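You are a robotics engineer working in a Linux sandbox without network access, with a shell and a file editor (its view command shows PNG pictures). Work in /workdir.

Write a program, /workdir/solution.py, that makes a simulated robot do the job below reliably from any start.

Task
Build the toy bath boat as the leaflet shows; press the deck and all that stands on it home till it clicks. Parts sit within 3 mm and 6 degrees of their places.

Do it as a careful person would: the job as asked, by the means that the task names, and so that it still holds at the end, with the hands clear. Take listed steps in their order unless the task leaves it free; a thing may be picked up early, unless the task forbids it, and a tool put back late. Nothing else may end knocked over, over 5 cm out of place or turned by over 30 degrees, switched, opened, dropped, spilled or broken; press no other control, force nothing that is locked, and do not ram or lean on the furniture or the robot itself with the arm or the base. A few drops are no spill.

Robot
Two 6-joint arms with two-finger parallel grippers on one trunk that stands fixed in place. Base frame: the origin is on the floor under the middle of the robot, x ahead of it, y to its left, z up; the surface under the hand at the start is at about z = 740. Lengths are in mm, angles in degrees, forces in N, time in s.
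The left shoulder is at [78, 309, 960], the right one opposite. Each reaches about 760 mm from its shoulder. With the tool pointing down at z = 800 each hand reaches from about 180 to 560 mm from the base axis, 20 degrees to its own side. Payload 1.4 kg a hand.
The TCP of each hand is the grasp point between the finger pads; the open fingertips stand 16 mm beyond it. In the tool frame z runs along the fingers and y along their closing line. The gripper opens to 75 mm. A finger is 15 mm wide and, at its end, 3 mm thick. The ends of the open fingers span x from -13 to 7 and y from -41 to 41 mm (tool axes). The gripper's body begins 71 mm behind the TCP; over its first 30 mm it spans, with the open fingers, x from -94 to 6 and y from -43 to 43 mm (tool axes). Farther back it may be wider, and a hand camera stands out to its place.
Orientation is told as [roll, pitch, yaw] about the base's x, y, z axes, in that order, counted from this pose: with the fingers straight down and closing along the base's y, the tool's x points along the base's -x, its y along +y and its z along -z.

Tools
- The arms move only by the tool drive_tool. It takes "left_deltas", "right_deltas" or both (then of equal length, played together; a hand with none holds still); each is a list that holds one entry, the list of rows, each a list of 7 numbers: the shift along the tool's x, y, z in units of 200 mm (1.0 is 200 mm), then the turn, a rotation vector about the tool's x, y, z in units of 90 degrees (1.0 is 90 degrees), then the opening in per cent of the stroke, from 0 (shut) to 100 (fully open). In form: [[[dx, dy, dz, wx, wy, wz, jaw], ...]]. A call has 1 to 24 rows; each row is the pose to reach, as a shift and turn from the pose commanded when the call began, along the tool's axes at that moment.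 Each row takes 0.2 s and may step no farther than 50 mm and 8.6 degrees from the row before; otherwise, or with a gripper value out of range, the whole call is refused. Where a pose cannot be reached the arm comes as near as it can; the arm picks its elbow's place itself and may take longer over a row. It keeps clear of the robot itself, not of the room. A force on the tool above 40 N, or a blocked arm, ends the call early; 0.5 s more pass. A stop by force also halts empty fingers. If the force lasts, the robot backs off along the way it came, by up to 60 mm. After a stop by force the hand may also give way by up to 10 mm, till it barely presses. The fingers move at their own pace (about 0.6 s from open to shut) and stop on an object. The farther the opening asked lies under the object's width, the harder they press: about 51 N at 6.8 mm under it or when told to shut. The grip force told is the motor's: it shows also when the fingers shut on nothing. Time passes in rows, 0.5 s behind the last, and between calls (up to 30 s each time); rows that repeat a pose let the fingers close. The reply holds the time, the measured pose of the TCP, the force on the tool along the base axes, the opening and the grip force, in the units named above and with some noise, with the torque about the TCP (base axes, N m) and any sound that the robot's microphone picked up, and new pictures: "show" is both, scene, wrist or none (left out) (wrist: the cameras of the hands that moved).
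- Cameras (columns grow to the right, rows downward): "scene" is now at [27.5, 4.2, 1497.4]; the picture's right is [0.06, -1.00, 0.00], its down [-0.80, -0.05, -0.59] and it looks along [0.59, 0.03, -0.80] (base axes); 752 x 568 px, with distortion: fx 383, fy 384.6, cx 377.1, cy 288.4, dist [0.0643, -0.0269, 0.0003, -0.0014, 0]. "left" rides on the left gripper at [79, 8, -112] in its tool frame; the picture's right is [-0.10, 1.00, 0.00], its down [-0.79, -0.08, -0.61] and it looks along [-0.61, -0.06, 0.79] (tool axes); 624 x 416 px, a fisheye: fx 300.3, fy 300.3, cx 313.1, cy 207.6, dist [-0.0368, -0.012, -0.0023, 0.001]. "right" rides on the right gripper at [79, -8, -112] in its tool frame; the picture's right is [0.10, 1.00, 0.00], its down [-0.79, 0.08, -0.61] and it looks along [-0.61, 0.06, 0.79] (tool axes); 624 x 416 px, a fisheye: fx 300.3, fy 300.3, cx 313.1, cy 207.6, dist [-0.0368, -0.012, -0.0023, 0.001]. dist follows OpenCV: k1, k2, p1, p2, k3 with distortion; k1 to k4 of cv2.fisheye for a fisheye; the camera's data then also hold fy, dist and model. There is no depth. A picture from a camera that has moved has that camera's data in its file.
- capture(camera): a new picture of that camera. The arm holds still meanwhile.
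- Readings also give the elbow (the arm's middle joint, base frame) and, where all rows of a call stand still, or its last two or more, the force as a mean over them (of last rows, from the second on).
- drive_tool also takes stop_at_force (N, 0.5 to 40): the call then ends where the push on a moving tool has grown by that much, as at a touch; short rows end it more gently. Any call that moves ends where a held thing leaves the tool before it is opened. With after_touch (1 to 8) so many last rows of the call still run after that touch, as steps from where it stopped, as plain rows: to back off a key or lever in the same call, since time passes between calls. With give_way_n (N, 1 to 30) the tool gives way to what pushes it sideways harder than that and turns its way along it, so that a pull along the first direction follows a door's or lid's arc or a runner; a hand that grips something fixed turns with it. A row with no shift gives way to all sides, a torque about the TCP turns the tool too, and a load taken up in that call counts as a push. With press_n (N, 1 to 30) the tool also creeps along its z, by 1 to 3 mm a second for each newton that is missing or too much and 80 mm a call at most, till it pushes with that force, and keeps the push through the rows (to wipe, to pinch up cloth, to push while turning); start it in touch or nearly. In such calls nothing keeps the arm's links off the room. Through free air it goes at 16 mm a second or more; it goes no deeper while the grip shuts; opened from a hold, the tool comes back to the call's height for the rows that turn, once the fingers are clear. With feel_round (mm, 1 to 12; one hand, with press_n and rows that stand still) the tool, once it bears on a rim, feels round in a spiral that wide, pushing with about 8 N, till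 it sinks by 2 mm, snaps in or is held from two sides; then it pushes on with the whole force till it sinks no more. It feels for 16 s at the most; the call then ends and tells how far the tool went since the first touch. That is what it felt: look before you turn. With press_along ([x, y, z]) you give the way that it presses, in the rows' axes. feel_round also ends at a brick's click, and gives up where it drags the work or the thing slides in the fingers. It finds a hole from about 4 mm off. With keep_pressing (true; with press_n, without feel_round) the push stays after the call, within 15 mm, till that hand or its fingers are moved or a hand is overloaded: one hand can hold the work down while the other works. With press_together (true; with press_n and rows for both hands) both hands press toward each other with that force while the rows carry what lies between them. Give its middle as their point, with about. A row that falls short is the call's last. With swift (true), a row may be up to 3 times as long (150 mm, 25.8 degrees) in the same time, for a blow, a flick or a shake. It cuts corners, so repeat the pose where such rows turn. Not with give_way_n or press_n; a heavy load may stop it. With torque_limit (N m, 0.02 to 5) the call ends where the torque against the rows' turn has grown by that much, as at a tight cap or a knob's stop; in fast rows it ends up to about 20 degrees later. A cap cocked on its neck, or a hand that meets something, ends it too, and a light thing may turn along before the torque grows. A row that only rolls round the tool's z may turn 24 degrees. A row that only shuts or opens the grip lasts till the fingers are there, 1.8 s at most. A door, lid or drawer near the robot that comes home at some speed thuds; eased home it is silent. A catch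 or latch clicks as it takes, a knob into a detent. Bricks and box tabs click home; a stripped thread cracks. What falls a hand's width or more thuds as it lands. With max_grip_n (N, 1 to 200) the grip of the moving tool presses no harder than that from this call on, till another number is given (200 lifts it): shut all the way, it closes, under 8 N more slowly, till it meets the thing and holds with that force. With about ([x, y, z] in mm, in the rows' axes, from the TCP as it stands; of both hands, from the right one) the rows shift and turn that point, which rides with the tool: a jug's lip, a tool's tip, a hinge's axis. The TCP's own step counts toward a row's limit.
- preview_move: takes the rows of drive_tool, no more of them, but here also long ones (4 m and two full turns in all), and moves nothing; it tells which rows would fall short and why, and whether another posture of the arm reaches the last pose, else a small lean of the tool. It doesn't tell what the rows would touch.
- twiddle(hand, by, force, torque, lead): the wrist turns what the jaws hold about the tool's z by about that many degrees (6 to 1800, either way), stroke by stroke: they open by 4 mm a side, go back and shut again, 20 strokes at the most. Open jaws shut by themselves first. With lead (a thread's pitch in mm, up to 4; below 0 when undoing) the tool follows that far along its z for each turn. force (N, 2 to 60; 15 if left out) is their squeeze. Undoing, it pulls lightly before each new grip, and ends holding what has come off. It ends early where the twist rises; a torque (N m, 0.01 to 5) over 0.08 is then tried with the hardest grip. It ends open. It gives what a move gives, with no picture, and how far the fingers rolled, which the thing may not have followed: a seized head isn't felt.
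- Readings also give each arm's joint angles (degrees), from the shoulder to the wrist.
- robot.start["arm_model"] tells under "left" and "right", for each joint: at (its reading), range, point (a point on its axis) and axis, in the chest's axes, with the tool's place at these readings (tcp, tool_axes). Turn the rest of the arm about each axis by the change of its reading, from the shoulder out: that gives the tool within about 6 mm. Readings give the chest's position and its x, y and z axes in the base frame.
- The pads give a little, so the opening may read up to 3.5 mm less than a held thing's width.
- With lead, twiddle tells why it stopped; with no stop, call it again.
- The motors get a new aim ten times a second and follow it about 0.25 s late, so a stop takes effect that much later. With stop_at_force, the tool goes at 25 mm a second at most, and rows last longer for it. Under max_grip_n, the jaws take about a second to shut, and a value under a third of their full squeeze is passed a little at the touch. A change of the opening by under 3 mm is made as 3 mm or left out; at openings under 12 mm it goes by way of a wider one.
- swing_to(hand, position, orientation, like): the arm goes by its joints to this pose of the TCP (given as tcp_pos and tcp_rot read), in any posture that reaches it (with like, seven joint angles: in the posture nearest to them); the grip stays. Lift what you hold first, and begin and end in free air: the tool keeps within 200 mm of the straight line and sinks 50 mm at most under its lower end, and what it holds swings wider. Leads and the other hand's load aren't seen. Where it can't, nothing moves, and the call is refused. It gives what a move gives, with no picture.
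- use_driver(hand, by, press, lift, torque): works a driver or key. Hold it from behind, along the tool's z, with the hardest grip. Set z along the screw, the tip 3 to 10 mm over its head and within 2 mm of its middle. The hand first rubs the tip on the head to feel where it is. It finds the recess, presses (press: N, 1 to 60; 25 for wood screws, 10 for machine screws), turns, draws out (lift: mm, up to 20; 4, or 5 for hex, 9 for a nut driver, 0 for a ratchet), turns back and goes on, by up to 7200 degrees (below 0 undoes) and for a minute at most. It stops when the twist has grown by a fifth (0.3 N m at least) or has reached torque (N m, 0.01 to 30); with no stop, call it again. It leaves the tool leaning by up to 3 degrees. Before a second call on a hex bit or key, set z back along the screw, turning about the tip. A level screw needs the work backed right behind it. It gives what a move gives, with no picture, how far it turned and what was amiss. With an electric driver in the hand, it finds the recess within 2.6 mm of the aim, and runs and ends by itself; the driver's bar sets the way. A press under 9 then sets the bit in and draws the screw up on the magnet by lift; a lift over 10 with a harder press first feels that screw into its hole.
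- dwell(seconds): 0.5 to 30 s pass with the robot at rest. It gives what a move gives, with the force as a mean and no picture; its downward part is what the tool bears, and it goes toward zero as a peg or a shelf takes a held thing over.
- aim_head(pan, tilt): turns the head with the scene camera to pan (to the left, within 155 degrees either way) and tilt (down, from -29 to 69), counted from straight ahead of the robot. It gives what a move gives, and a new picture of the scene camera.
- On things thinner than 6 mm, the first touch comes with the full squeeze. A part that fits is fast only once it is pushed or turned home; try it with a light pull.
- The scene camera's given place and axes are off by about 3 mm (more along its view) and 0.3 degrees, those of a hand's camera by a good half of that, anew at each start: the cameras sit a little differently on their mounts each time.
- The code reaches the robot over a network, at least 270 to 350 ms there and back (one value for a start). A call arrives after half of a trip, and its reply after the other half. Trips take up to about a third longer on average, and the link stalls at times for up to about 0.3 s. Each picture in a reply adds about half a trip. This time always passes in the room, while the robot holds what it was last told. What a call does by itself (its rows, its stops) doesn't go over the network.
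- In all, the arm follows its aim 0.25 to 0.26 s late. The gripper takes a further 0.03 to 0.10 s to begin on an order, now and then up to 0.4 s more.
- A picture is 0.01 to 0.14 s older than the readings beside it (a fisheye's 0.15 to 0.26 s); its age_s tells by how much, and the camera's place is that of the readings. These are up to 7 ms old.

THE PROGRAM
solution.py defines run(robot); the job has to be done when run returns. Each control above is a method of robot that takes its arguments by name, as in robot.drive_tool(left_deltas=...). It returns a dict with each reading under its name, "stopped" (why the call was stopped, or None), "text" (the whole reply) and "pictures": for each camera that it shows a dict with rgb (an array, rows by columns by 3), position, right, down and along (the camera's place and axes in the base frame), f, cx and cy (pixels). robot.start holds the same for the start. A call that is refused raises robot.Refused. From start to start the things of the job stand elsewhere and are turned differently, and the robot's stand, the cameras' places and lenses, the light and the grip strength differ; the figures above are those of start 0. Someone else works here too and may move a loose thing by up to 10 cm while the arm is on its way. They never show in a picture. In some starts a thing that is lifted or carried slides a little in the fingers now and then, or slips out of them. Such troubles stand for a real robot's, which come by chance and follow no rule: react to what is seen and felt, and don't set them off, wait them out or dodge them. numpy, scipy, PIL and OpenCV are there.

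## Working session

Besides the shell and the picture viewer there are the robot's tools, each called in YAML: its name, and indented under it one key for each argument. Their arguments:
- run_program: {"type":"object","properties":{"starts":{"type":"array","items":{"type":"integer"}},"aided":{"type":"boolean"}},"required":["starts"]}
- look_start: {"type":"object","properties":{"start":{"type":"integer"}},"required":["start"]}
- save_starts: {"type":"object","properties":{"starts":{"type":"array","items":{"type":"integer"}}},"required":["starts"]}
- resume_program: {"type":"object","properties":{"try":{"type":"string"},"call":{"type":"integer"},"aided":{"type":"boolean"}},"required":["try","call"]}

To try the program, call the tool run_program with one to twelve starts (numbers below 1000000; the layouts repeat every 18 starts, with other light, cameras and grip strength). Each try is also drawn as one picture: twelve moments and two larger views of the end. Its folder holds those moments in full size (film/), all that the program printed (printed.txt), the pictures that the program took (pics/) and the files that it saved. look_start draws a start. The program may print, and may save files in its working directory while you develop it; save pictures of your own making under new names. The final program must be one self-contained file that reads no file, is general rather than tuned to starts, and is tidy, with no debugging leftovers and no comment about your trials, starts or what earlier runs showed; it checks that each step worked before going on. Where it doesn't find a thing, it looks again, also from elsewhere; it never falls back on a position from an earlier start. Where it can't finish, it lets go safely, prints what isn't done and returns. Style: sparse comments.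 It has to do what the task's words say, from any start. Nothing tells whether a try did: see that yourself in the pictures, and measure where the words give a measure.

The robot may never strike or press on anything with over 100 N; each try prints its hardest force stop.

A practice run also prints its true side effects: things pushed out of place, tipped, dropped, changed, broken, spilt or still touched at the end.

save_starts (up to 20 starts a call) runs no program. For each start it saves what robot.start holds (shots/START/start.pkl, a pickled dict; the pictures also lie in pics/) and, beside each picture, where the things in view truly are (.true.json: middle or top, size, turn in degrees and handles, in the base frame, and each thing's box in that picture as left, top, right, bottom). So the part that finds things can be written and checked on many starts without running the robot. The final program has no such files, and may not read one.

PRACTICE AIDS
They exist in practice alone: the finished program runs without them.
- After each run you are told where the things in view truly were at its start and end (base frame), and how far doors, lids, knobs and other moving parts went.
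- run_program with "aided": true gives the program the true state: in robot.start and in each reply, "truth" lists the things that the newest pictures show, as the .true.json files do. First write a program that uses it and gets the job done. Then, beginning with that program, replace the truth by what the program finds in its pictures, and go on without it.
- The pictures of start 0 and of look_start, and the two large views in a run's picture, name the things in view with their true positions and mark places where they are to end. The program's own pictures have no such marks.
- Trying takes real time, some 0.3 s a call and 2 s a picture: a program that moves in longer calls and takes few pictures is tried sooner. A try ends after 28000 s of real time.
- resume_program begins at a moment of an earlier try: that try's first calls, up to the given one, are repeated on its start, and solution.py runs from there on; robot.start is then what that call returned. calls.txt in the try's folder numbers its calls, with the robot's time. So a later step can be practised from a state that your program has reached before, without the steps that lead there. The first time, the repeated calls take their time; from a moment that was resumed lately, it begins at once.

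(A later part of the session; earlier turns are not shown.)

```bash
MAST_PEGS = ((-40.5, 0, 9.8), (40.5, 0, 9.8))

# A step of the leaflet: the part, the step it stands on, its place there, the height at which it first meets that, whether it clicks.
Step = collections.namedtuple("Step", "kind on place entry clicks")
STEPS = {
    "ballast": Step("ballast", "hull", (28.2, 0, 3.6), 6.0, False),
    "axle": Step("axle", "hull", (-14.1, 0, 28.9), 13.6, False),
    "deck": Step("deck", "hull", (0, 0, 32.7), 8.0, True),
    "port bollard": Step("bollard", "deck", (42.2, 16.1, 12.8), 6.6, True),
    "starboard bollard": Step("bollard", "deck", (42.2, -16.1, 12.8), 6.6, True),
    "lower ring": Step("ring", "deck", (-79.5, 0, 12.8), 20.8, False),
    "upper ring": Step("ring", "deck", (-79.5, 0, 21.9), 11.7, False),
    "cabin": Step("cabin", "deck", (-17.1, 0, 12.8), 8.0, True),
    "aft stack": Step("stack", "cabin", (-28.2, 0, 28.1), 8.0, True),
    "fore stack": Step("stack", "cabin", (-4.1, 0, 28.1), 8.0, True),
    "wheelhouse": Step("wheelhouse", "cabin", (24.2, 0, 28.1), 7.7, True),
    "roof": Step("roof", "wheelhouse", (0, 0, 25.9), 6.1, True),
    "beacon": Step("beacon", "roof", (0, 0, 10.8), 8.2, True),
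    "mast": Step("mast", "deck", (72.4, 0, 12.8), 10.6, True),
    "pennant": Step("pennant", "mast", (0, 0, 80.4), 9.6, True),
}

'''+s[b:]
s=s.replace('''        self.kind, self.state, self.support, self.grasp = kind, "lost", None, None
''','''        self.kind, self.state, self.support, self.grasp, self.fallen = kind, "lost", None, None, False
''')
s=s.replace('''    def lay(self, T, mm, degrees):''','''    @property
    def ways(self):
        return rests(self.kind)[:None if self.fallen or self.kind in APT_TO_LIE else 1]

    def lay(self, T, mm, degrees):''')
open(p,'w').write(s)

p='/workdir/src/d_arm.py'; s=open(p).read()
s=s.replace('''ERROR_REST = spread(0.4, 0.4, 0.4, 0.1, 0.1, 0.12)
''','''ERROR_REST = spread(0.4, 0.4, 0.4, 0.1, 0.1, 0.12)
PLATFORM_FRONT, PLATFORM_TOP = 154.0, 893.0
HAND_CORNERS = np.r_[box(78, 96, -23, 23, -138, -112), box(-97, 6, -44, 44, -86, -60), [(-10, 0, -210), (0, 0, FINGERTIP)]]


def platform_gap(T):
    """How far the hand, at one or many poses, keeps from the platform that the arms stand on."""
    X = T[..., :3, :3] @ HAND_CORNERS.T + T[..., :3, 3:]
    return np.maximum(X[..., 0, :] - PLATFORM_FRONT, X[..., 2, :] - PLATFORM_TOP).min(-1)
''')
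s=s.replace("| (wrist[..., 0] < 130)","| (wrist[..., 0] < 130) | (platform_gap(T) < 22)")
s=s.replace("self.jaw, self.squeeze, self.parked = OPEN, FIRM, False","self.jaw, self.squeeze, self.parked, self.adrift = OPEN, FIRM, False, False")
s=s.replace("OPEN, FIRM = 75.0, 200.0","OPEN, FIRM, GENTLE = 75.0, 200.0, 12.0")
s=s.replace('''    def jacobian(self, q):''','''    def forearm(self, T):
        """Points along the middle of the links between elbow and hand."""
        places = self.skeleton(self.nearest(T))[1]
        return np.concatenate([np.linspace(a, b, n) for a, b, n in zip(places[2:], places[3:], (10, 4, 3))])

    def jacobian(self, q):''')
open(p,'w').write(s)
E
cat > src/g_rig.py <<'E'


# ---------------------------------------------------------------- moving and looking

LEAD = np.r_[9.0, 9.0, 12.0, np.radians([1.5, 1.5, 1.5])]
HOVER = 35.0


class Setback(Exception):
    """Something did not go as planned; the job takes stock and tries again."""


class Rig:
    def __init__(self, robot):
        self.robot, self.belief = robot, Belief()
        self.arms = [Arm(name, self.belief) for name in HANDS]
        self.head = Frame(np.eye(4), Frame(np.eye(4)), self.belief, self.belief.grow(spread(2, 2, 3.5, 0.3, 0.3, 0.3)))
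        self.parts = [Part(kind, self.belief) for kind in ["hull"] + [step.kind for step in STEPS.values()] + ["board"]]
        self.hull, self.board = self.parts[0], self.parts[-1]
        self.clicks = 0
        self.note(robot.start)
        for arm in self.arms:
            arm.aim = arm.hand.base
            arm.mount.base = inv(arm.aim) @ camera_pose(robot.start["pictures"][arm.name])

    @property
    def known(self):
        return [part for part in self.parts if all(p.state != "lost" for p in self.parts if p.frame in part.frame.chain())]

    def carried(self, part):
        """A part and all that is fitted on it."""
        return [other for other in self.parts if part.frame in other.frame.chain()]

    def note(self, reply):
        for arm in self.arms:
            arm.read(reading_pose(reply, arm.name))
            arm.width, arm.force = reply[arm.name + "_grip_width"], np.array(reply[arm.name + "_ft_force"])
        self.clicks += any(word in line for line in reply.get("text", "").splitlines() if "heard" in line for word in ("snap", "click"))

    def drive(self, arm, aims, mm=40.0, degrees=7.0):
        """Plays commanded poses, in steps of at most that size."""
        path = [arm.aim]
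        for aim in aims:
            path += between(path[-1], aim, mm, degrees)
        for first in range(1, len(path), 24):
            steps = [inv(arm.aim) @ T for T in path[first:first + 24]]
            rows = [np.r_[T[:3, 3] / 200, np.degrees(rotvec(T[:3, :3])) / 90, arm.jaw / OPEN * 100].tolist() for T in steps]
            reply = self.robot.drive_tool(**{arm.name + "_deltas": [rows]}, max_grip_n=arm.squeeze, show="none")
            self.note(reply)
            arm.aim, arm.parked = path[first:first + 24][-1], False
            if reply["stopped"] or "out of reach" in reply["text"]:
                arm.aim, arm.adrift = arm.hand.base, True
                raise Setback(f"the {arm.name} arm stopped: {reply['stopped'] or 'out of reach'}")

    def set_jaws(self, arm, width, squeeze=None):
        arm.jaw, arm.squeeze = min(width, OPEN), squeeze or arm.squeeze
        for _ in range(4):
            before = arm.width
            self.drive(arm, [arm.aim] * 3)
            if abs(arm.width - before) < 0.4 or abs(arm.width - arm.jaw) < 1.5:
                break

    def aim_for(self, arm, T):
        return arm.forward(arm.nearest(arm.as_read(T)))

    def glide(self, arm, T, mm=15.0):
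        """A short straight move to a true pose."""
        self.drive(arm, [self.aim_for(arm, step) for step in between(arm.hand.T, T, mm, 5)], mm + 10)

    def lift(self, arm, height=HOVER):
        self.glide(arm, shifted(arm.hand.T, UP * height), 8)

    def settle(self, arm, T, tolerance=0.7, span=25.0, height=1.5, tries=8):
        """Corrects for the joints' friction until the tool, and what lies within span of it, is at T."""
        target = self.aim_for(arm, T)
        for k in range(tries + 1):
            error = gap(target, arm.hand.base)
            miss = max(np.linalg.norm(error[:2]), abs(error[2]) * tolerance / height, np.linalg.norm(error[3:]) * span)
            if miss < tolerance * (1 + 0.08 * k) or k == tries:
                return miss
            lead = gap(arm.aim, target)
            lead = np.clip(lead + 0.6 * error, -LEAD, LEAD) if k or (np.abs(lead) < LEAD).all() else np.zeros(6)
            self.drive(arm, [arm.forward(arm.nearest(nudge(target, lead)))])

    def lower(self, arm, T):
        """Goes straight down toward T until it is there or something holds the tool up."""
        target, stalls = arm.as_read(T), 0
        for _ in range(30):
            error, height = gap(target, arm.hand.base), arm.hand.base[2, 3]
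            if -error[2] < 0.3 or stalls >= 2 and height - arm.aim[2, 3] > 9:
                return
            step = np.r_[0.5 * error[:2], -min(2.0, 1.2 - error[2]), 0.3 * error[3:]]
            self.drive(arm, [arm.forward(arm.nearest(nudge(arm.aim, step)))])
            stalls = stalls + 1 if height - arm.hand.base[2, 3] < 0.25 * -step[2] else 0

    def press(self, arm, force):
        self.drive(arm, [arm.pushing(arm.hand.base, -UP * force)] * 2, 6, 2)

    def room(self, arm, T, limit, width=None, load=None, without=()):
        """The gap, up to the limit, between the arm with its hand at T and its load (shape, pose in the hand) and the parts."""
        movers = [(arm.shape(width), T)] + ([(load[0], T @ load[1])] if load else [])
        limit, forearm = min(limit, platform_gap(T) - 8), arm.forearm(T)
        for part in self.known:
            if part.state != "held" and part not in without:
                there = part.T
                limit = part.shape.distance(apply(inv(there), forearm), limit + 42) - 42
                for shape, place in movers:
                    limit = clearance(shape, place, part.shape, there, limit)
        return limit

    def raised(self, arm, T, height, load):
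        points = arm.shape().extremes if load is None else np.r_[arm.shape().extremes, apply(load[1], load[0].extremes)]
        for _ in range(2):
            T = arm.forward(arm.nearest(shifted(T, UP * max(0.0, TABLE + height - apply(T, points)[:, 2].min()))))
        return T

    def travel(self, arm, goal):
        """With the other arm aside, goes up, across by the joints and down, as low as the parts allow."""
        for other in self.arms:
            if other is not arm:
                self.park(other)
        self._travel(arm, goal)

    def _travel(self, arm, goal):
        load = (arm.load.shape, arm.load.frame.T) if arm.load else None
        routes = []
        for height in (45, 80, 125, 175, 210):
            qa, qb = (arm.nearest(self.raised(arm, T, height, load)) for T in (arm.hand.T, goal))
            n = int(np.ceil(np.abs((qb - qa) * [1.6, 1.4, 1, 1, 1, 1]).max() / 6 + 1e-6))
            over = [self.raised(arm, arm.forward(qa + (qb - qa) * k / n), height, load) for k in range(n + 1)]
            up, down = between(arm.hand.T, over[0], 25, 5), between(over[-1], goal, 25, 5)
            room = min(min(self.room(arm, T, 18, load=load) for T in over), min(self.room(arm, T, 2, load=load) for T in up + down) + 16)
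            routes.append((room, up + over[1:] + down))
            if room >= 17.9:
                break
        self.drive(arm, [self.aim_for(arm, T) for T in max(routes, key=lambda route: route[0])[1]], 48, 7.4)

    def park(self, arm):
        if not arm.parked:
            self._travel(arm, pose((200, 520 * arm.side, 985), rot("z", 58 * arm.side) @ TOOL_DOWN))
            if arm.adrift:
                # After a stop only an absolute move tells again which pose is commanded.
                turned = Rotation.from_matrix(arm.aim[:3, :3] @ TOOL_DOWN).as_euler("xyz", degrees=True)
                self.note(self.robot.swing_to(hand=arm.name, position=arm.aim[:3, 3].tolist(), orientation=turned.tolist()))
            arm.parked, arm.adrift = True, False

    def view(self, arm=None):
        """A new picture from an arm's camera, or from the head's."""
        camera = arm.name if arm else "scene"
        picture = self.robot.capture(camera=camera)["pictures"][camera]
        if arm:
            arm.read(camera_pose(picture) @ inv(arm.mount.base))
        else:
            self.head.parent.base = camera_pose(picture)
        return View(picture, arm.mount if arm else self.head, [Body(a.shape(), a.hand) for a in self.arms])

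    def calibrate_mount(self, arm):
        """Finds the camera's place on the hand from the outline of the open fingers."""
        view = self.view(arm)
        view.blockers = []
        _, self.belief.P = self.belief.fit([(view, Body(gripper(round(arm.width, 1), arm.side, False), arm.hand))], reaches=(10, 6, 4, 2, 2))

    def match(self, view, parts=None):
        """Fits parts to a picture; each one's support then tells whether it was where expected (None: not in sight)."""
        belief, bodies, close = self.belief, self.known, view.lens.fisheye
        prior, eye = belief.x.copy(), view.frame.world()[:3, 3]
        for part in parts or bodies:
            part.support = None
        outlines = [Outline(view, part, bodies) for part in parts or bodies if not close or np.linalg.norm(part.middle - eye) < 600]
        outlines = [outline for outline in outlines if outline.trust.sum() >= 5]
        shifts = []
        for outline in outlines:
            reach = min(3 * belief.doubt(view, outline.body) + 3, 45)
            shift, score = outline.search(reach, 2.0 if reach > 12 else 1.0)
            if score > (0.4 if outline.trust.mean() > 0.7 else 0.2):
                shifts.append((outline, shift))
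        if shifts:
            belief.slide(shifts, prior)
        seen = [outline.body for outline in outlines]
        for reaches in ((5, 3) if close else (2.5, 2), (2,)):
            if seen:
                outlines, P = belief.fit([(view, part) for part in seen], bodies, reaches, prior)
                for outline in outlines:
                    outline.body.support = outline.support()
                seen = [part for part in seen if part.support > SEEN]
        if seen:
            belief.P = P
        else:
            belief.x = prior

    def look(self, arm):
        """Takes in a picture of a hand's camera, minding that its load may have slid."""
        view, part, belief = self.view(arm), arm.load, self.belief
        if part:
            x, P, before = belief.x.copy(), belief.P.copy(), part.frame.T
            A = lever(before[:3, 3] - part.grasp.pad)
            slide = A @ spread(1.5, 0.1, 3, 0.3, 5, 0.3) @ A.T
            part.frame.loosen(slide)
            self.match(view, [part])
            moved = np.linalg.norm(apply(part.frame.T - before, part.shape.extremes), axis=1).max()
            belief.x, belief.P = x, P
            if moved > 1.3:
                part.frame.loosen(slide)
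        self.match(view)
E
sed -i 's/^STEEL, WHITE, BLACK, FINGER = .*/&\nSEEN = 0.33/' src/c_vision.py
cat > src/h_plan.py <<'E'


# ---------------------------------------------------------------- planning

# A move of one part: the arm, its grasp, how far the jaws open at either end, and where the part goes.
Move = collections.namedtuple("Move", "arm grasp opening release goal")
SPOTS = np.array([(x, y) for x in range(270, 500, 40) for y in range(-400, 401, 40)], float)
# A part that is let go leaning this much still comes to stand.
ASLANT = [rot(axis, degrees) for axis in "xy" for degrees in (8, -8)]


def slant(T):
    """What tool poses cost for leaning, above all sideways."""
    return 2 * (1 + T[..., 2, 2]) + 12 * T[..., 2, 1] ** 2


def lowest(arm, T, width):
    """How high over the table the hand is at one or many poses; its body counts as lower than its fingertips."""
    points = arm.shape(width).extremes
    return (T[..., 2, :3] @ points.T + T[..., 2, 3:] - np.where(points[:, 2] < -20, 5.0, 0.0)).min(-1) - TABLE


def reachable(arm, *poses):
    return all(np.isfinite(arm.strain(arm.as_read(T))) for T in poses)


class Planner:
    def __init__(self, rig):
        self.rig = rig

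    def others(self, part):
        carried = self.rig.carried(part)
        return [other for other in self.rig.known if other not in carried]

    def opening(self, arm, part, place, g, extras=(12.0, 7.0)):
        """How far the jaws can be open round a part lying at place, on the way down and up; None if there is no room."""
        T, grazing = place @ g.T, g.pad in CORNERS
        way = [shifted(T, UP * up) for up in (0, 10, 22, HOVER)]
        if not reachable(arm, T, way[2]) or clearance(arm.shape(g.hold.width + 2.5), T, part.shape, place, 1.0) < 0.1:
            return None
        for extra in (6.0,) if grazing else extras:
            width = min(g.hold.width + extra, OPEN)
            if (lowest(arm, T, width) > (-1.0 if grazing else 0.2)
                    and all(clearance(arm.shape(width), step, part.shape, place, 1.0) > 0.3 for step in way)
                    and all(self.rig.room(arm, step, 2.0, width, without=self.rig.carried(part)) > 0.9 for step in way)):
                return width
        return None

    def fitting(self, part, seat):
        """The move that takes an upright part straight to its place on the boat, or None."""
        options = []
        for arm in self.rig.arms:
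            for g in fitting_grasps(part.kind):
                there = arm.strain(seat @ g.T)
                options += [(there + arm.strain(part.T @ alike @ g.T), arm, g, alike) for alike in likenesses(part.kind)]
        for cost, arm, g, alike in sorted(options, key=lambda option: option[0]):
            if not np.isfinite(cost):
                break
            turned = g._replace(T=alike @ g.T)
            opening = self.opening(arm, part, part.T, turned)
            release = opening and self.opening(arm, part, seat, g, (8.0, 5.0))
            if release:
                return Move(arm, turned, opening, release, seat @ inv(alike))
        return None

    def fitting_strain(self, kind, places, seat):
        """For many upright places of a part, what its best grasp for the boat would cost there."""
        best = np.full(len(places), np.inf)
        for arm in self.rig.arms:
            for g in fitting_grasps(kind):
                there = arm.strain(seat @ g.T)
                for alike in likenesses(kind)[::1 if KINDS[kind].symmetry else 3] if np.isfinite(there) else ():
                    best = np.minimum(best, there + arm.strain(places @ (alike @ g.T)))
        return best

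    def shared_grasps(self, arm, part, *places):
        """What each grasp costs for keeping clear of the table with the part lying in all these ways."""
        _, Ts, costs = all_grasps(part.kind)
        for place in places:
            costs = costs + np.where(lowest(arm, place @ Ts, 14) < -1, np.inf, slant(place @ Ts))
        return costs

    def righting_strain(self, part, places):
        """For many places of a part lying one way, what the best grasp that could stand it up would cost there."""
        grasps, best = all_grasps(part.kind)[0], np.full(len(places), np.inf)
        for arm in self.rig.arms:
            costs = np.min([self.shared_grasps(arm, part, places[0], resting(part.shape, R, np.zeros(2))) + 3 * (R[2, 2] < 1)
                            for R in [np.eye(3)] + ASLANT], 0)
            usable = (k for k in np.argsort(costs)[:min(300, np.isfinite(costs).sum())]
                      if clearance(arm.shape(grasps[k].hold.width + 2.5), grasps[k].T, part.shape, np.eye(4), 1.0) > 0.1)
            for k in itertools.islice(usable, 12):
                best = np.minimum(best, costs[k] + arm.strain(places @ grasps[k].T))
        return best

    def places(self, part, R, keep_off):
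        """Resting poses at the free spots of the table, turned every way about the vertical, and what they cost."""
        taken = np.concatenate([apply(other.T, other.shape.probes[::5])[:, :2] for other in self.others(part)] + [keep_off])
        room = np.linalg.norm(SPOTS[:, None] - taken, axis=2).min(1) - part.shape.radius
        costs = np.maximum(0, 1 - room / 90) * 2 + np.linalg.norm(SPOTS - part.middle[:2], axis=1) / 400
        free = np.flatnonzero(room > min(25, np.sort(room)[-8]))
        free = free[np.argsort(costs[free])[:45]]
        turns = [resting(part.shape, rot("z", a) @ R, np.zeros(2)) for a in range(0, 360, 15)]
        return np.array([shifted(T, np.r_[spot, 0]) for spot in SPOTS[free] for T in turns]), np.repeat(costs[free], len(turns))

    def put_down(self, arm, part, g, places, costs):
        """The cheapest of these resting poses for a part in a grasp: its cost, the jaws' opening there and the pose."""
        costs = costs + arm.strain(places @ g.T)
        for k in np.argsort(costs)[:6]:
            if np.isfinite(costs[k]) and all(clearance(part.shape, places[k], other.shape, other.T, 12) >= 12 for other in self.others(part)):
                release = self.opening(arm, part, places[k], g)
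                if release:
                    return costs[k], release, places[k]
        return np.inf, None, None

    def transfer(self, part, places, costs):
        """The cheapest move that takes a part to one of these resting poses, or None."""
        places, costs = places[np.isfinite(costs)], costs[np.isfinite(costs)]
        if not len(places):
            return None
        grasps, Ts, _ = all_grasps(part.kind)
        options = []
        for arm in self.rig.arms:
            cost = self.shared_grasps(arm, part, part.T, places[0]) + arm.strain(part.T @ Ts)
            options += [(cost[k], arm, grasps[k]) for k in np.flatnonzero(np.isfinite(cost))]
        least, best, tested = np.inf, None, 0
        for cost, arm, g in sorted(options, key=lambda option: option[0]):
            if cost + costs.min() >= least or tested > (40 if best else 400):
                break
            if cost + (costs + arm.strain(places @ g.T)).min() < least:
                opening, tested = self.opening(arm, part, part.T, g), tested + 1
                total, release, goal = self.put_down(arm, part, g, places, cost + costs) if opening else (np.inf, None, None)
                if total < least:
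                    least, best = total, Move(arm, g, opening, release, goal)
        return best

    def staging(self, part, seat, keep_off):
        """A move that stands a part up within easy reach, or else one that brings that nearer; None if it can't be grasped."""
        for R in [np.eye(3)] + ASLANT * (not part.upright):
            places, costs = self.places(part, R, keep_off)
            move = self.transfer(part, places, costs + self.fitting_strain(part.kind, self.places(part, np.eye(3), keep_off)[0], seat))
            if move:
                return move
        for R in sorted(rests(part.kind), key=lambda R: angle(R[2], part.T[2, :3]))[:1 if part.upright else None]:
            places, costs = self.places(part, R, keep_off)
            move = self.transfer(part, places, costs + self.righting_strain(part, places))
            if move:
                return move
        return None

    def pull(self, part):
        """How to draw a part nearer with the back of a finger laid on it: the arm, the tool's pose there and the stroke."""
        probes, options = apply(part.T, part.shape.probes), []
        top = probes[:, 2].max()
        for arm in self.rig.arms:
            out, hand = unit((part.middle - arm.foot) * [1, 1, 0]), arm.shape(OPEN)
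            tipping = probes[probes @ out < (probes @ out).min() + 0.45 * (probes[:, 2] - TABLE)]
            stroke = -out * max(40.0, 0.8 * part.shape.radius)
            for lean, roll, beyond in itertools.product((80, 72, 60, 48), (90, -90), (40, 28, 20, 12, 4)):
                R = rot("z", heading(out)) @ rot("y", -lean) @ TOOL_DOWN @ rot("z", roll)
                tip = np.array([0.4, -np.sign(R[2, 1]) * (OPEN / 2 + 3), FINGERTIP])
                T = pose(np.r_[(part.middle + out * beyond)[:2], top + 14] - R @ tip, R)
                if not reachable(arm, shifted(T, out * 4)):
                    continue
                while (drop := clearance(hand, T, part.shape, part.T, 8.0)) > 0.3 and lowest(arm, T, OPEN) > 0:
                    T = shifted(T, -UP * max(drop, 0.5))
                way = [shifted(T, UP * HOVER), T, shifted(T, stroke / 2), shifted(T, stroke)]
                if lowest(arm, T, OPEN) > 1 and hand.distance(apply(inv(T), tipping), 2.0) > 1 and reachable(arm, *way):
                    room = min(self.rig.room(arm, step, 8.0, OPEN, without=[part]) for step in way)
                    options += [((80 - lean) / 12 - beyond / 20 + arm.strain(T) / 3 - room / 4, arm, T, stroke)] * bool(room > 3)
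        return min(options, key=lambda option: option[0])[1:] if options else None

    def lookouts(self, point, radius=0.0, without=()):
        """Poses from which a hand's camera has a point close and clear before it, the best first, each from another side."""
        options, sights = [], []
        for arm, swing, lean, back in itertools.product(self.rig.arms, (0, -40, 40), (-15, 0, 15, 30, 45), (0, 45, 90, 150)):
            R = rot("z", heading(point - arm.foot) + swing) @ rot("y", -lean) @ TOOL_DOWN
            T = pose(point - R[:, 2] * (70 + 0.7 * radius + back), R)
            cost = arm.strain(T) + abs(swing) / 60 + abs(lean) / 40 + back / 40 + 1.0 * arm.parked
            if np.isfinite(cost) and lowest(arm, T, OPEN) > 35:
                options.append((cost, arm, T))
        for _, arm, T in sorted(options, key=lambda option: option[0]):
            eye = apply(T, arm.mount.T[:3, 3])
            line = np.linspace(point, eye, 40)
            hidden = any(part.shape.distance(apply(inv(part.T), line), 12) < 12 for part in self.rig.known if part not in without)
            if not hidden and all(angle(eye - point, sight) > 18 for sight in sights) and self.rig.room(arm, T, 20, OPEN) > 19:
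                sights.append(eye - point)
                yield arm, T
E
sed -i 's/^import functools/import functools\nimport itertools/' src/a_geometry.py
cat > src/i_scout.py <<'E'


# ---------------------------------------------------------------- keeping track of the parts

SEARCH_ORDER = ("hull", "deck", "board", "mast", "cabin", "axle", "wheelhouse", "roof", "stack", "ring", "pennant", "beacon", "bollard", "ballast")
SWEEP = [(x, y, TABLE) for x, ys in ((620, (420, 140, -140, -420)), (370, (-520, -260, 0, 260, 520))) for y in ys]
FOUND = 0.3


class Scout:
    def __init__(self, rig, planner):
        self.rig, self.planner, self.mirages = rig, planner, []

    def finder(self, view, part):
        solids = [(apply(inv(part.T) @ other.T, points), paint) for other in self.rig.carried(part) for points, paint in other.shape.solids]
        return Finder(view, self.rig.known, part.kind, Shape(solids) if len(solids) > len(part.shape.solids) else part.shape)

    def gather(self, view):
        """Looks in a picture for the parts that are lost."""
        rig = self.rig
        for part in sorted((part for part in rig.parts if part.state == "lost"), key=lambda part: SEARCH_ORDER.index(part.kind)):
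            finder = self.finder(view, part)
            sightings = [finder.decide(finder.identify(seed, part.ways)) for seed in finder.seeds() if part.kind != "mast" or part.fallen]
            if part.kind == "mast" and rig.board.state != "lost":
                sightings += [finder.refine(rig.board.T @ pose(peg), 3) for peg in MAST_PEGS]

            def merit(sighting):
                return sighting.score / 2 ** sum(kind == part.kind and np.linalg.norm(sighting.T[:3, 3] - p) < 30 for kind, p in self.mirages)

            best = max((sighting for sighting in sightings if sighting.score > FOUND), key=merit, default=None)
            if best:
                part.lay(best.T, 8, 6)
                rig.match(view, [part])

    def overview(self):
        """With the arms aside, checks from above that the parts are where they are thought to be, and looks for those that aren't."""
        rig = self.rig
        for arm in rig.arms:
            rig.park(arm)
        view, loose = rig.view(), [part for part in rig.known if part.state == "loose"]
        x, P = rig.belief.x.copy(), rig.belief.P.copy()
        for part in loose:
            part.frame.loosen(on_table(1.5, 2))
        rig.match(view)
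        rig.belief.x, rig.belief.P = x, P
        for part in loose:
            if part.support is not None and part.support < (0.2 if part.kind in ("ballast", "mast") else 0.4):
                part.state = "lost"
        self.gather(view)

    def find(self, kind):
        """The loose parts of a kind; where the head sees none, the hands' cameras search the table."""
        rig = self.rig
        self.overview()
        for spot in SWEEP * 2 + [None]:
            parts = [part for part in rig.known if part.kind == kind and part.state == "loose"]
            if parts:
                return parts
            for arm, T in itertools.islice(self.planner.lookouts(np.array(spot), 110), 1) if spot else ():
                view = self.visit(arm, T)
                rig.match(view)
                self.gather(view)
            for part in rig.parts:
                part.fallen |= part.state == "lost" and spot == SWEEP[-1]
        raise Setback(f"no {kind} is in sight")

    def visit(self, arm, T):
        arm.jaw = OPEN
        self.rig.travel(arm, T)
        return self.rig.view(arm)

    def inspect(self, part):
        """Makes sure from close by where a part is and which way round."""
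        rig = self.rig
        for arm, T in itertools.islice(self.planner.lookouts(part.middle, part.shape.radius, rig.carried(part) + [rig.board]), 2):
            view, before, middle = self.visit(arm, T), part.T, part.middle
            part.state = "lost"
            rig.match(view)
            finder = self.finder(view, part)
            guesses = [before, pose(middle, rot("z", 180)) @ pose(-middle) @ before]
            sightings = [finder.refine(guess, 10) for guess in guesses]
            best = finder.decide(sightings + (finder.identify(view.project(middle), part.ways) if part.kind != "mast" or part.fallen else []))
            part.state = "loose"
            if best.score > FOUND:
                if apart(part.kind, best.T, before) < 4 and np.linalg.norm(apply(best.T, finder.shape.middle) - middle) < 6:
                    part.frame.loosen(on_table(1.5, 2))
                else:
                    part.lay(best.T, 8, 6)
                return rig.match(view, [part])
        self.mirages.append((part.kind, part.T[:3, 3]))
        part.state = "lost"
        raise Setback(f"the {part.kind} is not where it seemed")
E
rm src/i_job.py; cat > src/j_job.py <<'E'


# ---------------------------------------------------------------- the job

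SITES = [(345, 0), (345, 60), (345, -60), (345, 130), (345, -130), (330, 200), (330, -200)]
BERTH = np.array([(x, y) for x in range(-115, 116, 10) for y in range(-45, 46, 15)], float)
# How freely a fitted part lies in its place.
PLAY = collections.defaultdict(lambda: spread(0.25, 0.25, 0.3, 0.3, 0.3, 0.5), {
    "ballast": spread(0.7, 0.7, 0.3, 0.3, 0.3, 2), "axle": spread(0.8, 1.5, 0.3, 0.3, 8, 1.5), "ring": spread(0.6, 0.6, 0.3, 0.5, 0.5, 1),
    "mast": spread(0.25, 0.25, 0.3, 0.5, 0.5, 0.5), "pennant": spread(0.25, 0.25, 0.3, 0.5, 0.5, 4)})
OFFSETS = ((0, 0), (0, 0), (1.2, 0), (-1.2, 0), (0, 1.2), (0, -1.2))
GIVE = 0.15


class Job:
    def __init__(self, robot):
        self.rig = Rig(robot)
        self.planner = Planner(self.rig)
        self.scout = Scout(self.rig, self.planner)
        self.fitted, self.site = {}, None

    def seat(self, name):
        return self.fitted[STEPS[name].on].T @ pose(STEPS[name].place)

    def berth(self):
        """The strip of table that the boat and the fingers beside it need."""
        return apply(self.rig.hull.T if self.fitted else self.site, np.c_[BERTH, np.zeros(len(BERTH))])[:, :2]

    def prepare(self):
        """Finds the parts and, from how each hand's camera sees them, the errors of the arms."""
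        rig = self.rig
        for arm in rig.arms:
            rig.calibrate_mount(arm)
        rig.note(rig.robot.aim_head(pan=0, tilt=56))
        self.scout.overview()
        for arm in rig.arms:
            rig.look(arm)
            rig.travel(arm, pose((330, 250 * arm.side, 930), TOOL_DOWN))
            rig.look(arm)

    def sight(self, arm, part):
        self.rig.look(arm)
        if part.support is not None and part.support < SEEN:
            raise Setback(f"the {part.kind} is not where it was")

    def pick(self, part, move):
        rig, arm, g = self.rig, move.arm, move.grasp
        grazing = g.pad in CORNERS

        def tool(height):
            return shifted(part.T @ g.T, UP * height)

        arm.jaw = max(move.opening, 50)
        rig.travel(arm, tool(HOVER))
        part.frame.loosen(on_table(1.0, 1.5))
        self.sight(arm, part)
        arm.jaw = move.opening
        rig.glide(arm, tool(18))
        rig.settle(arm, tool(18), 1.5, tries=2)
        self.sight(arm, part)
        rig.glide(arm, tool(4 if grazing else 1.5), 6)
        rig.settle(arm, tool(3 if grazing else 0), 0.8, height=0.8)
        if grazing:
            rig.lower(arm, tool(-1.5))
        before = part.T
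        rig.set_jaws(arm, 0.0, GENTLE if grazing else FIRM)
        if not -5 < arm.width - g.hold.width < 2:
            rig.set_jaws(arm, move.opening)
            raise Setback(f"the jaws missed the {part.kind}")
        inside, round_hold = inv(g.T), g.hold.axis is None
        A, play = lever(inside[:3, 3] - g.pad), spread(2, 0.3, 2, 0.7, 2.5, 0.7)
        play[3:, 3:] += np.outer(inside[:3, 2], inside[:3, 2]) * np.radians(8 * round_hold) ** 2
        part.frame.reset(inside, A @ play @ A.T, arm.hand)
        part.state, part.grasp, arm.load = "held", g, part
        rig.belief.tie(part.frame, before, spread(2.5, 2.5, 0.3, 0.6, 0.6, 3 if round_hold else 6))
        rig.match(rig.view(arm))
        rig.lift(arm)

    def put(self, part, move):
        rig, arm = self.rig, move.arm

        def tool(height):
            return shifted(move.goal, UP * height) @ inv(part.frame.T)

        rig.travel(arm, tool(25))
        rig.look(arm)
        rig.glide(arm, tool(4), 6)
        rig.settle(arm, tool(2.5), 1.5, part.shape.radius, tries=4)
        rig.lower(arm, tool(-2))
        rig.set_jaws(arm, move.release)
        arm.load = None
        part.lay(resting(part.shape, part.shape.toppled(part.T[:3, :3]), part.middle), 1.5, 3)
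        rig.lift(arm)
        rig.look(arm)

    def carry(self, part, move):
        self.pick(part, move)
        self.put(part, move)

    def drag(self, part, arm, T, stroke):
        rig, touch = self.rig, inv(part.T) @ T
        arm.jaw = OPEN
        rig.travel(arm, shifted(T, UP * HOVER))
        self.sight(arm, part)
        rig.glide(arm, shifted(part.T @ touch, UP * 8), 6)
        rig.settle(arm, shifted(part.T @ touch, UP * 5), 1.5, 60, tries=4)
        rig.lower(arm, shifted(part.T @ touch, -UP * 3))
        start = arm.hand.T
        rig.drive(arm, [arm.pushing(rig.aim_for(arm, step), -UP * 2.0) for step in [start] + between(start, shifted(start, stroke), 4, 5)])
        rig.lift(arm)
        part.state = "lost"
        self.scout.overview()
        if part.state == "lost":
            raise Setback(f"the {part.kind} is out of sight")

    def stage(self, part, seat):
        """Brings a part a step nearer to standing upright within easy reach."""
        planner, berth = self.planner, self.berth()
        move = planner.staging(part, seat, berth)
        if move:
            return self.carry(part, move)
        pull = min(np.linalg.norm((part.middle - arm.foot)[:2]) for arm in self.rig.arms) > 480 and planner.pull(part)
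        if pull:
            return self.drag(part, *pull)
        neighbours = [other for other in planner.others(part) if other.state == "loose" and other not in (self.rig.board, *self.fitted.values())]
        for other in sorted(neighbours, key=lambda other: clearance(part.shape, part.T, other.shape, other.T, 150))[:3]:
            self.scout.inspect(other)
            move = planner.staging(other, seat, np.r_[berth, part.middle[:2] + BERTH])
            if move:
                return self.carry(other, move)
        raise Setback(f"there is no way to take the {part.kind}")

    def moor(self):
        """Sets the hull down where both arms can work on it, bow toward the robot."""
        rig, hull = self.rig, self.scout.find("hull")[0]

        def in_the_way(part, margin):
            return np.linalg.norm(self.berth()[:, None] - apply(part.T, part.shape.probes[::5])[:, :2], axis=2).min() < margin

        for site in SITES:
            self.site = pose((*site, TABLE), rot("z", 180))
            if rig.board.state == "lost" or not in_the_way(rig.board, 45):
                break
        for part in self.planner.others(hull):
            for _ in range(3):
                if part is not rig.board and part.state == "loose" and in_the_way(part, 20):
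                    self.scout.inspect(part)
                    self.stage(part, self.site @ pose((0, 0, 60)))
        for _ in range(8):
            self.scout.inspect(hull)
            if hull.upright and np.linalg.norm(apply(hull.T - self.site, hull.shape.extremes), axis=1).max() < 15:
                self.fitted["hull"] = hull
                return
            move = self.planner.transfer(hull, self.site[None], np.zeros(1))
            if move:
                self.carry(hull, move)
            else:
                self.stage(hull, self.site)
        raise Setback("the hull does not get to its place")

    def push_home(self, arm, step, height):
        """Presses harder and harder; tells whether the part went home."""
        rig, clicks = self.rig, self.rig.clicks
        rig.lower(arm, shifted(arm.hand.T, -UP * (height() + 1.5)))
        for force in (6, 12, 18, 24, 30, 35, 39) if step.clicks else (4, 8):
            if rig.clicks > clicks or force > 12 and height() + GIVE * abs(arm.force[2]) > max(4.0, step.entry - 2.5):
                break
            rig.press(arm, force)
        down = height() + GIVE * abs(arm.force[2]) < 2.5
        rig.press(arm, 1.0)
        return rig.clicks > clicks if step.clicks else down

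    def fit(self, name, part, move):
        rig, arm, step = self.rig, move.arm, STEPS[name]
        alike = inv(self.seat(name)) @ move.goal

        def tool(height, x=0.0, y=0.0):
            return self.seat(name) @ pose((x, y, height)) @ alike @ inv(part.frame.T)

        def height():
            return (inv(self.seat(name)) @ part.T)[2, 3]

        # The deck hides the hull from the hand that carries it, except from the side.
        asides = (55, -55) if name == "deck" else (0,)
        rig.travel(arm, tool(step.entry + 24, 0, asides[0]))
        for x, y in OFFSETS:
            rig.hull.frame.loosen(on_table(1.0, 0.7))
            for aside in asides:
                rig.glide(arm, tool(step.entry + 24, 0, aside))
                self.sight(arm, rig.hull)
            rig.glide(arm, tool(step.entry + 20))
            rig.glide(arm, tool(step.entry + 5), 6)
            rig.settle(arm, tool(step.entry + 4), 1.0, tries=3)
            self.sight(arm, part)
            rig.settle(arm, tool(step.entry + 2.5, x, y), 0.5, max(25, part.shape.radius / 2), 1.0, 10)
            if self.push_home(arm, step, height):
                break
            rig.glide(arm, shifted(arm.hand.T, UP * (step.entry + 24 - height())), 6)
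        else:
            raise Setback(f"the {name} does not go home")
        rig.set_jaws(arm, move.release)
        arm.load = None
        part.frame.reset(pose(step.place) @ alike, PLAY[part.kind], self.fitted[step.on].frame)
        part.state, self.fitted[name] = "fitted", part
        rig.hull.frame.loosen(on_table(1.5, 1.0))
        rig.lift(arm)
        rig.look(arm)

    def add(self, name):
        """Takes a step of the leaflet."""
        parts = self.scout.find(STEPS[name].kind)
        if self.rig.hull.state == "lost":
            self.scout.find("hull")
        part = min(parts, key=lambda part: np.linalg.norm(part.middle - self.rig.hull.middle))
        for _ in range(8):
            self.scout.inspect(part)
            move = part.upright and self.planner.fitting(part, self.seat(name))
            if move:
                self.pick(part, move)
                return self.fit(name, part, move)
            self.stage(part, self.seat(name))
        raise Setback(f"the {name} does not come to stand within reach")

    def free_hands(self):
        """Sets down what a hand still holds and takes both hands off the work."""
        rig = self.rig
        for arm in rig.arms:
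            part = arm.load
            if part and arm.width < part.grasp.hold.width - 4.5:
                part.lay(part.T, 10, 10)
                arm.load, part.state, part.fallen = None, "lost", True
            if not arm.parked:
                rig.lift(arm, 25)
            if arm.load:
                R = part.shape.toppled(part.T[:3, :3])
                _, release, goal = self.planner.put_down(arm, part, part.grasp, *self.planner.places(part, R, self.berth()))
                if not release:
                    release, goal = part.grasp.hold.width + 7, resting(part.shape, R, part.origin)
                self.put(part, Move(arm, part.grasp, release, release, goal))
            rig.park(arm)

    def attempt(self, action, *arguments):
        for _ in range(6):
            try:
                if self.shaken:
                    self.free_hands()
                self.shaken = False
                action(*arguments)
                return True
            except (Setback, self.rig.robot.Refused) as trouble:
                print(f"Setback: {trouble}")
                self.shaken = True
        return False


def run(robot):
    job = Job(robot)
    job.shaken = False
    if job.attempt(job.prepare) and job.attempt(job.moor):
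        for name in STEPS:
            if not job.attempt(job.add, name):
                break
    job.attempt(job.free_hands)
    missing = [name for name in STEPS if name not in job.fitted]
    print("Not fitted: " + ", ".join(missing) if missing else "The boat is built.")
E
python - <<'E'
p='/workdir/src/j_job.py'; s=open(p).read()
s=s.replace('part.state, part.grasp, arm.load = "held", g, part','part.state, part.grasp, part.origin, arm.load = "held", g, apply(before, part.shape.middle), part')
s=s.replace('self.fitted, self.site = {}, None','self.fitted, self.site, self.shaken = {}, None, False').replace('    job.shaken = False\n    if job','    if job')
open(p,'w').write(s)
p='/workdir/src/e_parts.py'; s=open(p).read()
s=s.replace('self.kind, self.state, self.support, self.grasp, self.fallen = kind, "lost", None, None, False','self.kind, self.state, self.fallen = kind, "lost", False\n        self.support = self.grasp = self.origin = None')
open(p,'w').write(s)
E
cat > dev/spy.py <<'E'
# development harness
import pickle,os,time
np.set_printoptions(precision=1,suppress=True,linewidth=190)
NAMES={'red boat hull':'hull','beige boat deck':'deck','white cabin':'cabin','blue wheelhouse':'wheelhouse','red roof':'roof','black bollard':'bollard','yellow smokestack':'stack','white mast':'mast','blue pennant':'pennant','orange life ring':'ring','green beacon':'beacon','steel ballast block':'ballast','green paddle axle':'axle'}
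LOG=None
def log(*a):
    global LOG
    if LOG is None: LOG=open('log.txt','w')
    print(*a,file=LOG,flush=True)
_print=print
def print(*a,**k):
    _print(*a,**k)
    if 'file' not in k: log('PRINT',*a)
class Spy:
    def __init__(s,robot): s.r=robot; s.start=robot.start; s.Refused=robot.Refused; s.n=0; s.truth=[]; s.pic=None; s.t=0; s.npic=0
    def __getattr__(s,k):
        def f(**kw):
            r=getattr(s.r,k)(**kw); s.n+=1; s.t=r.get('time_s',s.t)
            if r.get('pictures'): s.pic=list(r['pictures'].values())[0]; s.truth=r.get('truth',[]); s.npic=s.n
            ex=[l for l in r.get('text','').split('\n') if l and not l.startswith(('time_s','left_','right_','chest','head','left joints','right joints')) and k=='drive_tool']
            if ex or r.get('stopped'): log(f'   !! call {s.n}',r.get('stopped'),ex)
            return r
        return f
def spy_overlay(view,rgb,outlines,sc=2):
    im=cv2.resize(rgb,None,fx=sc,fy=sc,interpolation=cv2.INTER_CUBIC)
    for o in outlines:
        for p,w,er,tr in zip((view.project(o.place())+.5)*sc-.5,o.weight,o.errors(),o.trust):
            cv2.circle(im,tuple(np.round(p*16).astype(int)),13,(0,255,0) if w>0.3*tr and abs(er)<0.8 else (255,255,0) if w>0.3*tr else (255,0,255),-1,cv2.LINE_AA,4)
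    return im[::-1,::-1] if view.lens.fisheye else im
def spy_wrap(cls,name,after=None,before=None):
    f=getattr(cls,name)
    def g(self,*a,**k):
        if before: before(self,*a,**k)
        r=f(self,*a,**k)
        if after: after(self,r,*a,**k)
        return r
    setattr(cls,name,g)
def spy_true(s,p):
    t=[t for t in s.truth if NAMES.get(t['name'])==p.kind]
    if not t: return ''
    t=min(t,key=lambda t:np.linalg.norm(t['centre']-p.middle)); return f" true-est {t['centre']-p.middle} tilt {t['tilt']} yaw {t['yaw']}/{heading(p.T[:3,0]):.0f}"
def spy_match(rig,r,view,parts=None):
    s=rig.robot
    if parts and parts[0].state=='held': return
    os.makedirs('ov',exist_ok=True); known=rig.known
    cv2.imwrite(f'ov/{s.npic:04d}.jpg',spy_overlay(view,s.pic['rgb'],[Outline(view,p,known).match(2) for p in known if p.support is not None])[:,:,::-1],[1,85])
    if parts: log(f'  found {s.npic}',parts[0].kind,parts[0].middle,f'up {parts[0].T[2,:3]} support',parts[0].support and round(parts[0].support,2),spy_true(s,parts[0])); return
    txt=''
    for p in known:
        if p.state=='held': txt=f' held {gap(p.frame.T,inv(p.grasp.T))*[1,1,1,57,57,57]} sd{np.sqrt(np.diag(p.frame.cov()))*[1,1,1,57,57,57]}'+spy_true(s,p)
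    log(f'  look {s.npic} {"hand" if view.lens.fisheye else "scene"}',' '.join(f'{p.kind[:4]}{"*" if p.state=="held" else ""}={p.support:.1f}' for p in known if p.support is not None and (p.support<.5 or p.state=='held' or p.kind=='hull')),txt)
spy_wrap(Rig,'match',spy_match)
spy_wrap(Rig,'settle',lambda rig,r,*a,**k:log(f'  settle {rig.robot.n} miss {r:.1f}'))
SPY={}
def spy_state(arm):
    p=arm.load; name=SPY.get('name')
    return f"F{arm.force} lead{gap(arm.aim,arm.hand.base)[:3]} "+(f"at{gap(inv(SPY['job'].seat(name))@p.T@inv(SPY['alike']),np.eye(4))*[1,1,1,57,57,57]}" if name and p else '')
spy_wrap(Rig,'lower',lambda rig,r,arm,T:log(f'  lower {rig.robot.n} left {arm.hand.T[2,3]-T[2,3]:.1f}',spy_state(arm)))
spy_wrap(Rig,'press',lambda rig,r,arm,f:log(f'  press {rig.robot.n} {f}',spy_state(arm)))
def spy_pick(job,part,move):
    SPY['name']=None; T=part.T@move.grasp.T
    log(f'PICK {part.kind} call {job.rig.robot.n} t={job.rig.robot.t} {move.arm.name} at{part.middle} z-axis{T[:3,2]} q{move.arm.joints(T).round()} hold{move.grasp.hold.middle} pad{move.grasp.pad} open {move.opening} -> {move.goal[:3,3]} up{move.goal[2,:3]} q{move.arm.joints(move.goal@move.grasp.T).round()}')
spy_wrap(Job,'pick',lambda job,r,part,move:log(f'  width {move.arm.width}'),spy_pick)
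def spy_drag(job,part,arm,T,stroke): log(f'DRAG {part.kind} call {job.rig.robot.n} {arm.name} at{part.middle} tool{T[:3,3]} z-axis{T[:3,2]} q{arm.joints(T).round()} stroke{stroke}')
spy_wrap(Job,'drag',None,spy_drag)
def spy_fit(job,name,part,move): SPY.update(job=job,name=name,alike=inv(job.seat(name))@move.goal); log('FIT',name)
def spy_fitted(job,r,name,part,move): SPY['name']=None; log(f"DONE {name} support {part.support}",spy_true(job.rig.robot,part),'hull',spy_true(job.rig.robot,job.rig.hull))
spy_wrap(Job,'fit',spy_fitted,spy_fit)
spy_wrap(Scout,'inspect',None,lambda sc,part:log(f'INSPECT {part.kind} call {sc.rig.robot.n} {part.middle}'))
def truth_pose(t):
    n=NAMES[t['name']]; shape=SHAPES[n]
    R=rot('z',t['yaw']) if t['tilt']==0 else rot('z',t['yaw']+180)@rot('y',-90) if n!='pennant' else rot('z',t['yaw'])@rot('x',90)@rot('z',8.6)
    T=resting(shape,R,np.array(t['centre']))
    if n=='mast': T[2,3]+=10
    return T
_run=run
def run(robot):
    t=time.process_time(); _run(Spy(robot)); log('cpu',time.process_time()-t)
E
cat > dev/fake.py <<'E'
import sys; sys.path.insert(0,'/workdir'); import pickle,json,time
import solution
from solution import *
solution.LOG=open('/dev/null','w')
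class R: pass
def world(s):
    r=R(); r.start=pickle.load(open(f'/workdir/shots/{s}/start.pkl','rb')); r.Refused=KeyError
    job=Job(Spy(r)); T={}
    for c in ('scene','left','right'):
        tr=json.load(open(f'/workdir/shots/{s}/pics/000_{c}.true.json'))['things']
        for t in tr: T[(t['name'],tuple(t['centre']))]=t
    for t in T.values():
        if t['name'] in NAMES: next(p for p in job.rig.parts if p.kind==NAMES[t['name']] and p.state=='lost').lay(truth_pose(t),1.5,2)
        if t['name']=='white mast': M=rot('z',t['yaw']); job.rig.board.lay(pose(np.r_[t['centre'][:2],740]+M@[40.5,0,0],M),1,1)
    return job
if __name__=='__main__':
  for s in map(int,sys.argv[1:]):
    job=world(s); rig=job.rig; out=[]; lost=[p.kind for p in rig.parts if p.state=='lost']
    def pick(part,move):
        T=part.T@move.grasp.T; U=move.goal@move.grasp.T; job._t=f"{part.kind[:4]}:{move.arm.name[0]}{angle(T[:3,2],-UP):.0f}>{angle(U[:3,2],-UP):.0f}"+(f"p{list(PAD_POINTS).index(move.grasp.pad)}" if move.grasp.pad not in (DEEP,SHORT) else '')+(f"h{KINDS[part.kind].holds.index(move.grasp.hold)}" if move.grasp.hold.cost>1 else '')
    def put(part,move): out.append(job._t); part.lay(resting(part.shape,part.shape.toppled(move.goal[:3,:3]),apply(move.goal,part.shape.middle)),1,1)
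    def drag(part,arm,T,stroke): out.append(f'DRAG-{part.kind}:{arm.name[0]}{angle(T[:3,2],-UP):.0f}'); part.lay(shifted(part.T,stroke*.6),1,1)
    def fit(name,part,move): part.frame.reset(inv(job.fitted[STEPS[name].on].T)@move.goal,PLAY[0],job.fitted[STEPS[name].on].frame); part.state='fitted'; job.fitted[name]=part; out.append('+'+move.arm.name[0])
    def inspect(part):
        if not list(itertools.islice(job.planner.lookouts(part.middle,part.shape.radius,[part,rig.board]),1)): out.append('NOLOOK-'+part.kind)
    def find(kind):
        r=[p for p in rig.known if p.kind==kind and p.state=='loose']
        if not r: raise Setback('unknown')
        return r
    job.pick,job.put,job.drag,job.fit,job.scout.inspect,job.scout.find=pick,put,drag,fit,inspect,find
    t=time.time()
    for name in ['hull']+list(STEPS):
        try: job.moor() if name=='hull' else job.add(name)
        except Setback as e:
            out.append(f'SETBACK({name} {e})')
            if name in('hull','deck','cabin','wheelhouse','roof','mast'): break
    solution._print(s,lost,' '.join(out),f'{time.time()-t:.0f}s',flush=True)
E
python build.py spy && cd dev && (python fake.py 0 1 2 3 4 5 6 7 8 > /tmp/o1.txt 2>&1 & python fake.py 9 10 11 12 13 14 15 16 17 > /tmp/o2.txt 2>&1; wait; cat /tmp/o1.txt /tmp/o2.txt)
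```

```text
1957 lines
0 [] deck:l0>0 hull:l60>60p5h4 ball:l35>35 +l +l +l +l +l +l +l cabi:r40>40 +l stac:r45>45 +r stac:r38>61p6 +r whee:r0>0 whee:r25>57 +r +r +r mast:r25>25 +r penn:r53>33p5 +r 8s
1 [] hull:r5>5 ball:l55>55 +l axle:l40>40 +l deck:r60>60h2 +l boll:l25>25 +l +l +l ring:r45>45p2 +r cabi:r55>55 +l stac:l25>26p2 stac:r50>40 +l stac:r31>60p3 +r whee:r55>35p2 +r +r +r mast:r30>30 +r penn:r11>11p5 penn:r36>53p6 +r 8s
2 [] cabi:l0>0 stac:r45>45 hull:l0>0 +l +l +l +l +l ring:l30>30p2 +l +l +l stac:r46>45p4 +l +l whee:l55>55p2 whee:l25>57 +l roof:l30>30p2 +l +l mast:l30>30 +r penn:l53>33p5 +r 4s
3 [] cabi:r0>0 hull:l0>0 ball:l15>15 +l +l +l +l +l ring:l50>50p2 +l +l +r stac:r0>8 stac:r40>60p6 +r DRAG-stack:l80 DRAG-stack:l80 DRAG-stack:l80 stac:l53>55p5 stac:r50>40 +l whee:l55>35p2 +l roof:l30>30p2 +l +r mast:r35>35 +r penn:r53>33p5 +r 19s
4 [] ball:r5>5 cabi:r0>0 hull:l15>15 +r +l deck:l50>50 +l +l boll:l40>40 +l +l +l +r stac:r45>45 +r stac:r38>58p6 +r whee:l55>55p2 whee:r55>35p2 +l +r +r mast:r25>25 +r DRAG-pennant:r60 SETBACK(pennant there is no way to take the pennant) 10s
5 [] deck:r0>0 hull:l55>55 hull:r0>0 ball:r15>15 +r +l +r +l boll:l25>25 +l +l +l +r stac:r22>20p2 stac:r30>60 +r stac:r30>60 +r whee:r30>60p5 +r +r +r mast:r40>40 +r DRAG-pennant:r72 penn:r11>11p5 penn:r53>33p5 +r 11s
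6 [] boll:l0>0 ring:l0>0 roof:r0>0 hull:l15>15 ball:l15>15 +l axle:l20>20 +l deck:r35>35 +r +l +l +l ring:r50>50p2 +l +r stac:r30>60 +r stac:r30>31p2 stac:r40>58p6 +r DRAG-wheelhouse:r72 DRAG-wheelhouse:r72 whee:r40>40 whee:r25>57 +r +r +r mast:r25>25 +r penn:r36>53p6 +r 10s
7 [] ball:l0>0 ring:l0>0 whee:l55>35p2 hull:r5>5h4 +l +l deck:r30>30 +l +l +l +l ring:l30>30p2 +l cabi:r0>0 +r stac:r30>60 +r stac:r30>60p2 +r +l +r +r +r penn:r36>53p6 +r 2s
8 [] cabi:l0>0 hull:r35>35 +l axle:l40>40 +l deck:l50>50h2 +r +l +l +l +l +l stac:r45>45 +r stac:r45>45 +r whee:r30>52 +r +r beac:l45>45p2 +l mast:r45>45 +r penn:r36>53p6 +r 4s
9 [] deck:l15>15 cabi:r10>10 stac:r30>60 stac:l38>61p6 whee:l45>37 hull:r40>40h4 +l +l +l +l +l +l +l +r +l +r +l +r beac:r50>50p2 +r +r penn:r11>11p5 penn:r36>53p6 +r 9s
10 [] deck:l35>35 hull:r0>0 +l axle:l30>30 +l +l +l boll:l25>25 +l +l +l cabi:r10>10 +r stac:r31>60p3 +r stac:r45>45 +r whee:r55>35p2 +r +r +r +r DRAG-pennant:r72 SETBACK(pennant there is no way to take the pennant) 10s
11 [] ball:l0>0 cabi:r0>0 hull:r20>20 +l axle:l50>50p2 +l +l +l +l +l +l +r stac:r27>57p6 +r stac:l45>45 +r whee:l55>35p2 +l +r +r mast:r30>30 +r penn:r11>11p5 penn:r53>33p5 +r 12s
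12 [] hull:l0>0h3 +l axle:l55>55p5 +l deck:l20>20h2 +l +l +l ring:l25>25p2 +l ring:l30>30p2 +l cabi:l60>60p2h1 +l stac:l27>65p5 +l stac:l15>17 stac:l30>60 +l whee:r10>10 whee:r35>55p3 +r roof:l10>10 +l +l mast:l50>50 +l penn:r11>11p5 penn:l36>53p6 +r 10s
13 [] deck:r10>10 boll:l0>0 ring:l0>0 hull:r0>0 +l +l +r +l +l +l +l +r stac:l30>31p2 stac:r50>40 +l stac:r45>45 +r whee:r25>57 +r roof:r25>25p2 +r beac:r25>25p3 +r +r penn:r49>49p5 penn:r36>53p6 +r 8s
14 [] beac:r0>0 hull:l0>0 ball:l40>40 +l axle:l30>30 +l +l boll:l30>30 +l +l +l +l +r stac:r0>8 stac:l50>40 +l stac:r53>40p5 +l whee:r55>35p2 +r +r +r +r penn:l32>32p5 penn:l36>53p6 +l 6s
15 [] stac:l30>60 beac:r0>0 hull:l0>0 ball:l50>50 +l axle:l45>45 +l deck:r40>40h2 +r +l +l +l +l +r +l stac:r20>12p2 stac:r45>45 +r DRAG-wheelhouse:l72 whee:r50>50 whee:l55>35p2 +l mast:r25>25 DRAG-roof:r80 roof:r55>55p2h2 +l +r +r penn:r11>11p5 penn:l53>33p5 +r 9s
16 [] deck:l10>10 cabi:r0>0 stac:r0>8 hull:r0>0 ball:l15>15 +l +l +l +l +l +l +l +r stac:r30>60 +r stac:r30>60 +r DRAG-wheelhouse:r72 DRAG-wheelhouse:r72 whee:r20>20p5 whee:r0>0 whee:r25>57p4 +r roof:r30>30p2 +r +r +r penn:r11>11p5 penn:r36>53p6 +r 10s
17 [] stac:r15>17 whee:l35>55p3 hull:l25>25 ball:l10>10 +l +l +l boll:l30>30 +l +l ring:l30>30p2 +l +l cabi:r5>5 +r stac:r45>45 +r stac:r45>45 +r +r +l beac:r50>50p2 +r mast:l35>35 +l penn:l32>32p5 penn:l36>53p6 +l 5s
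```

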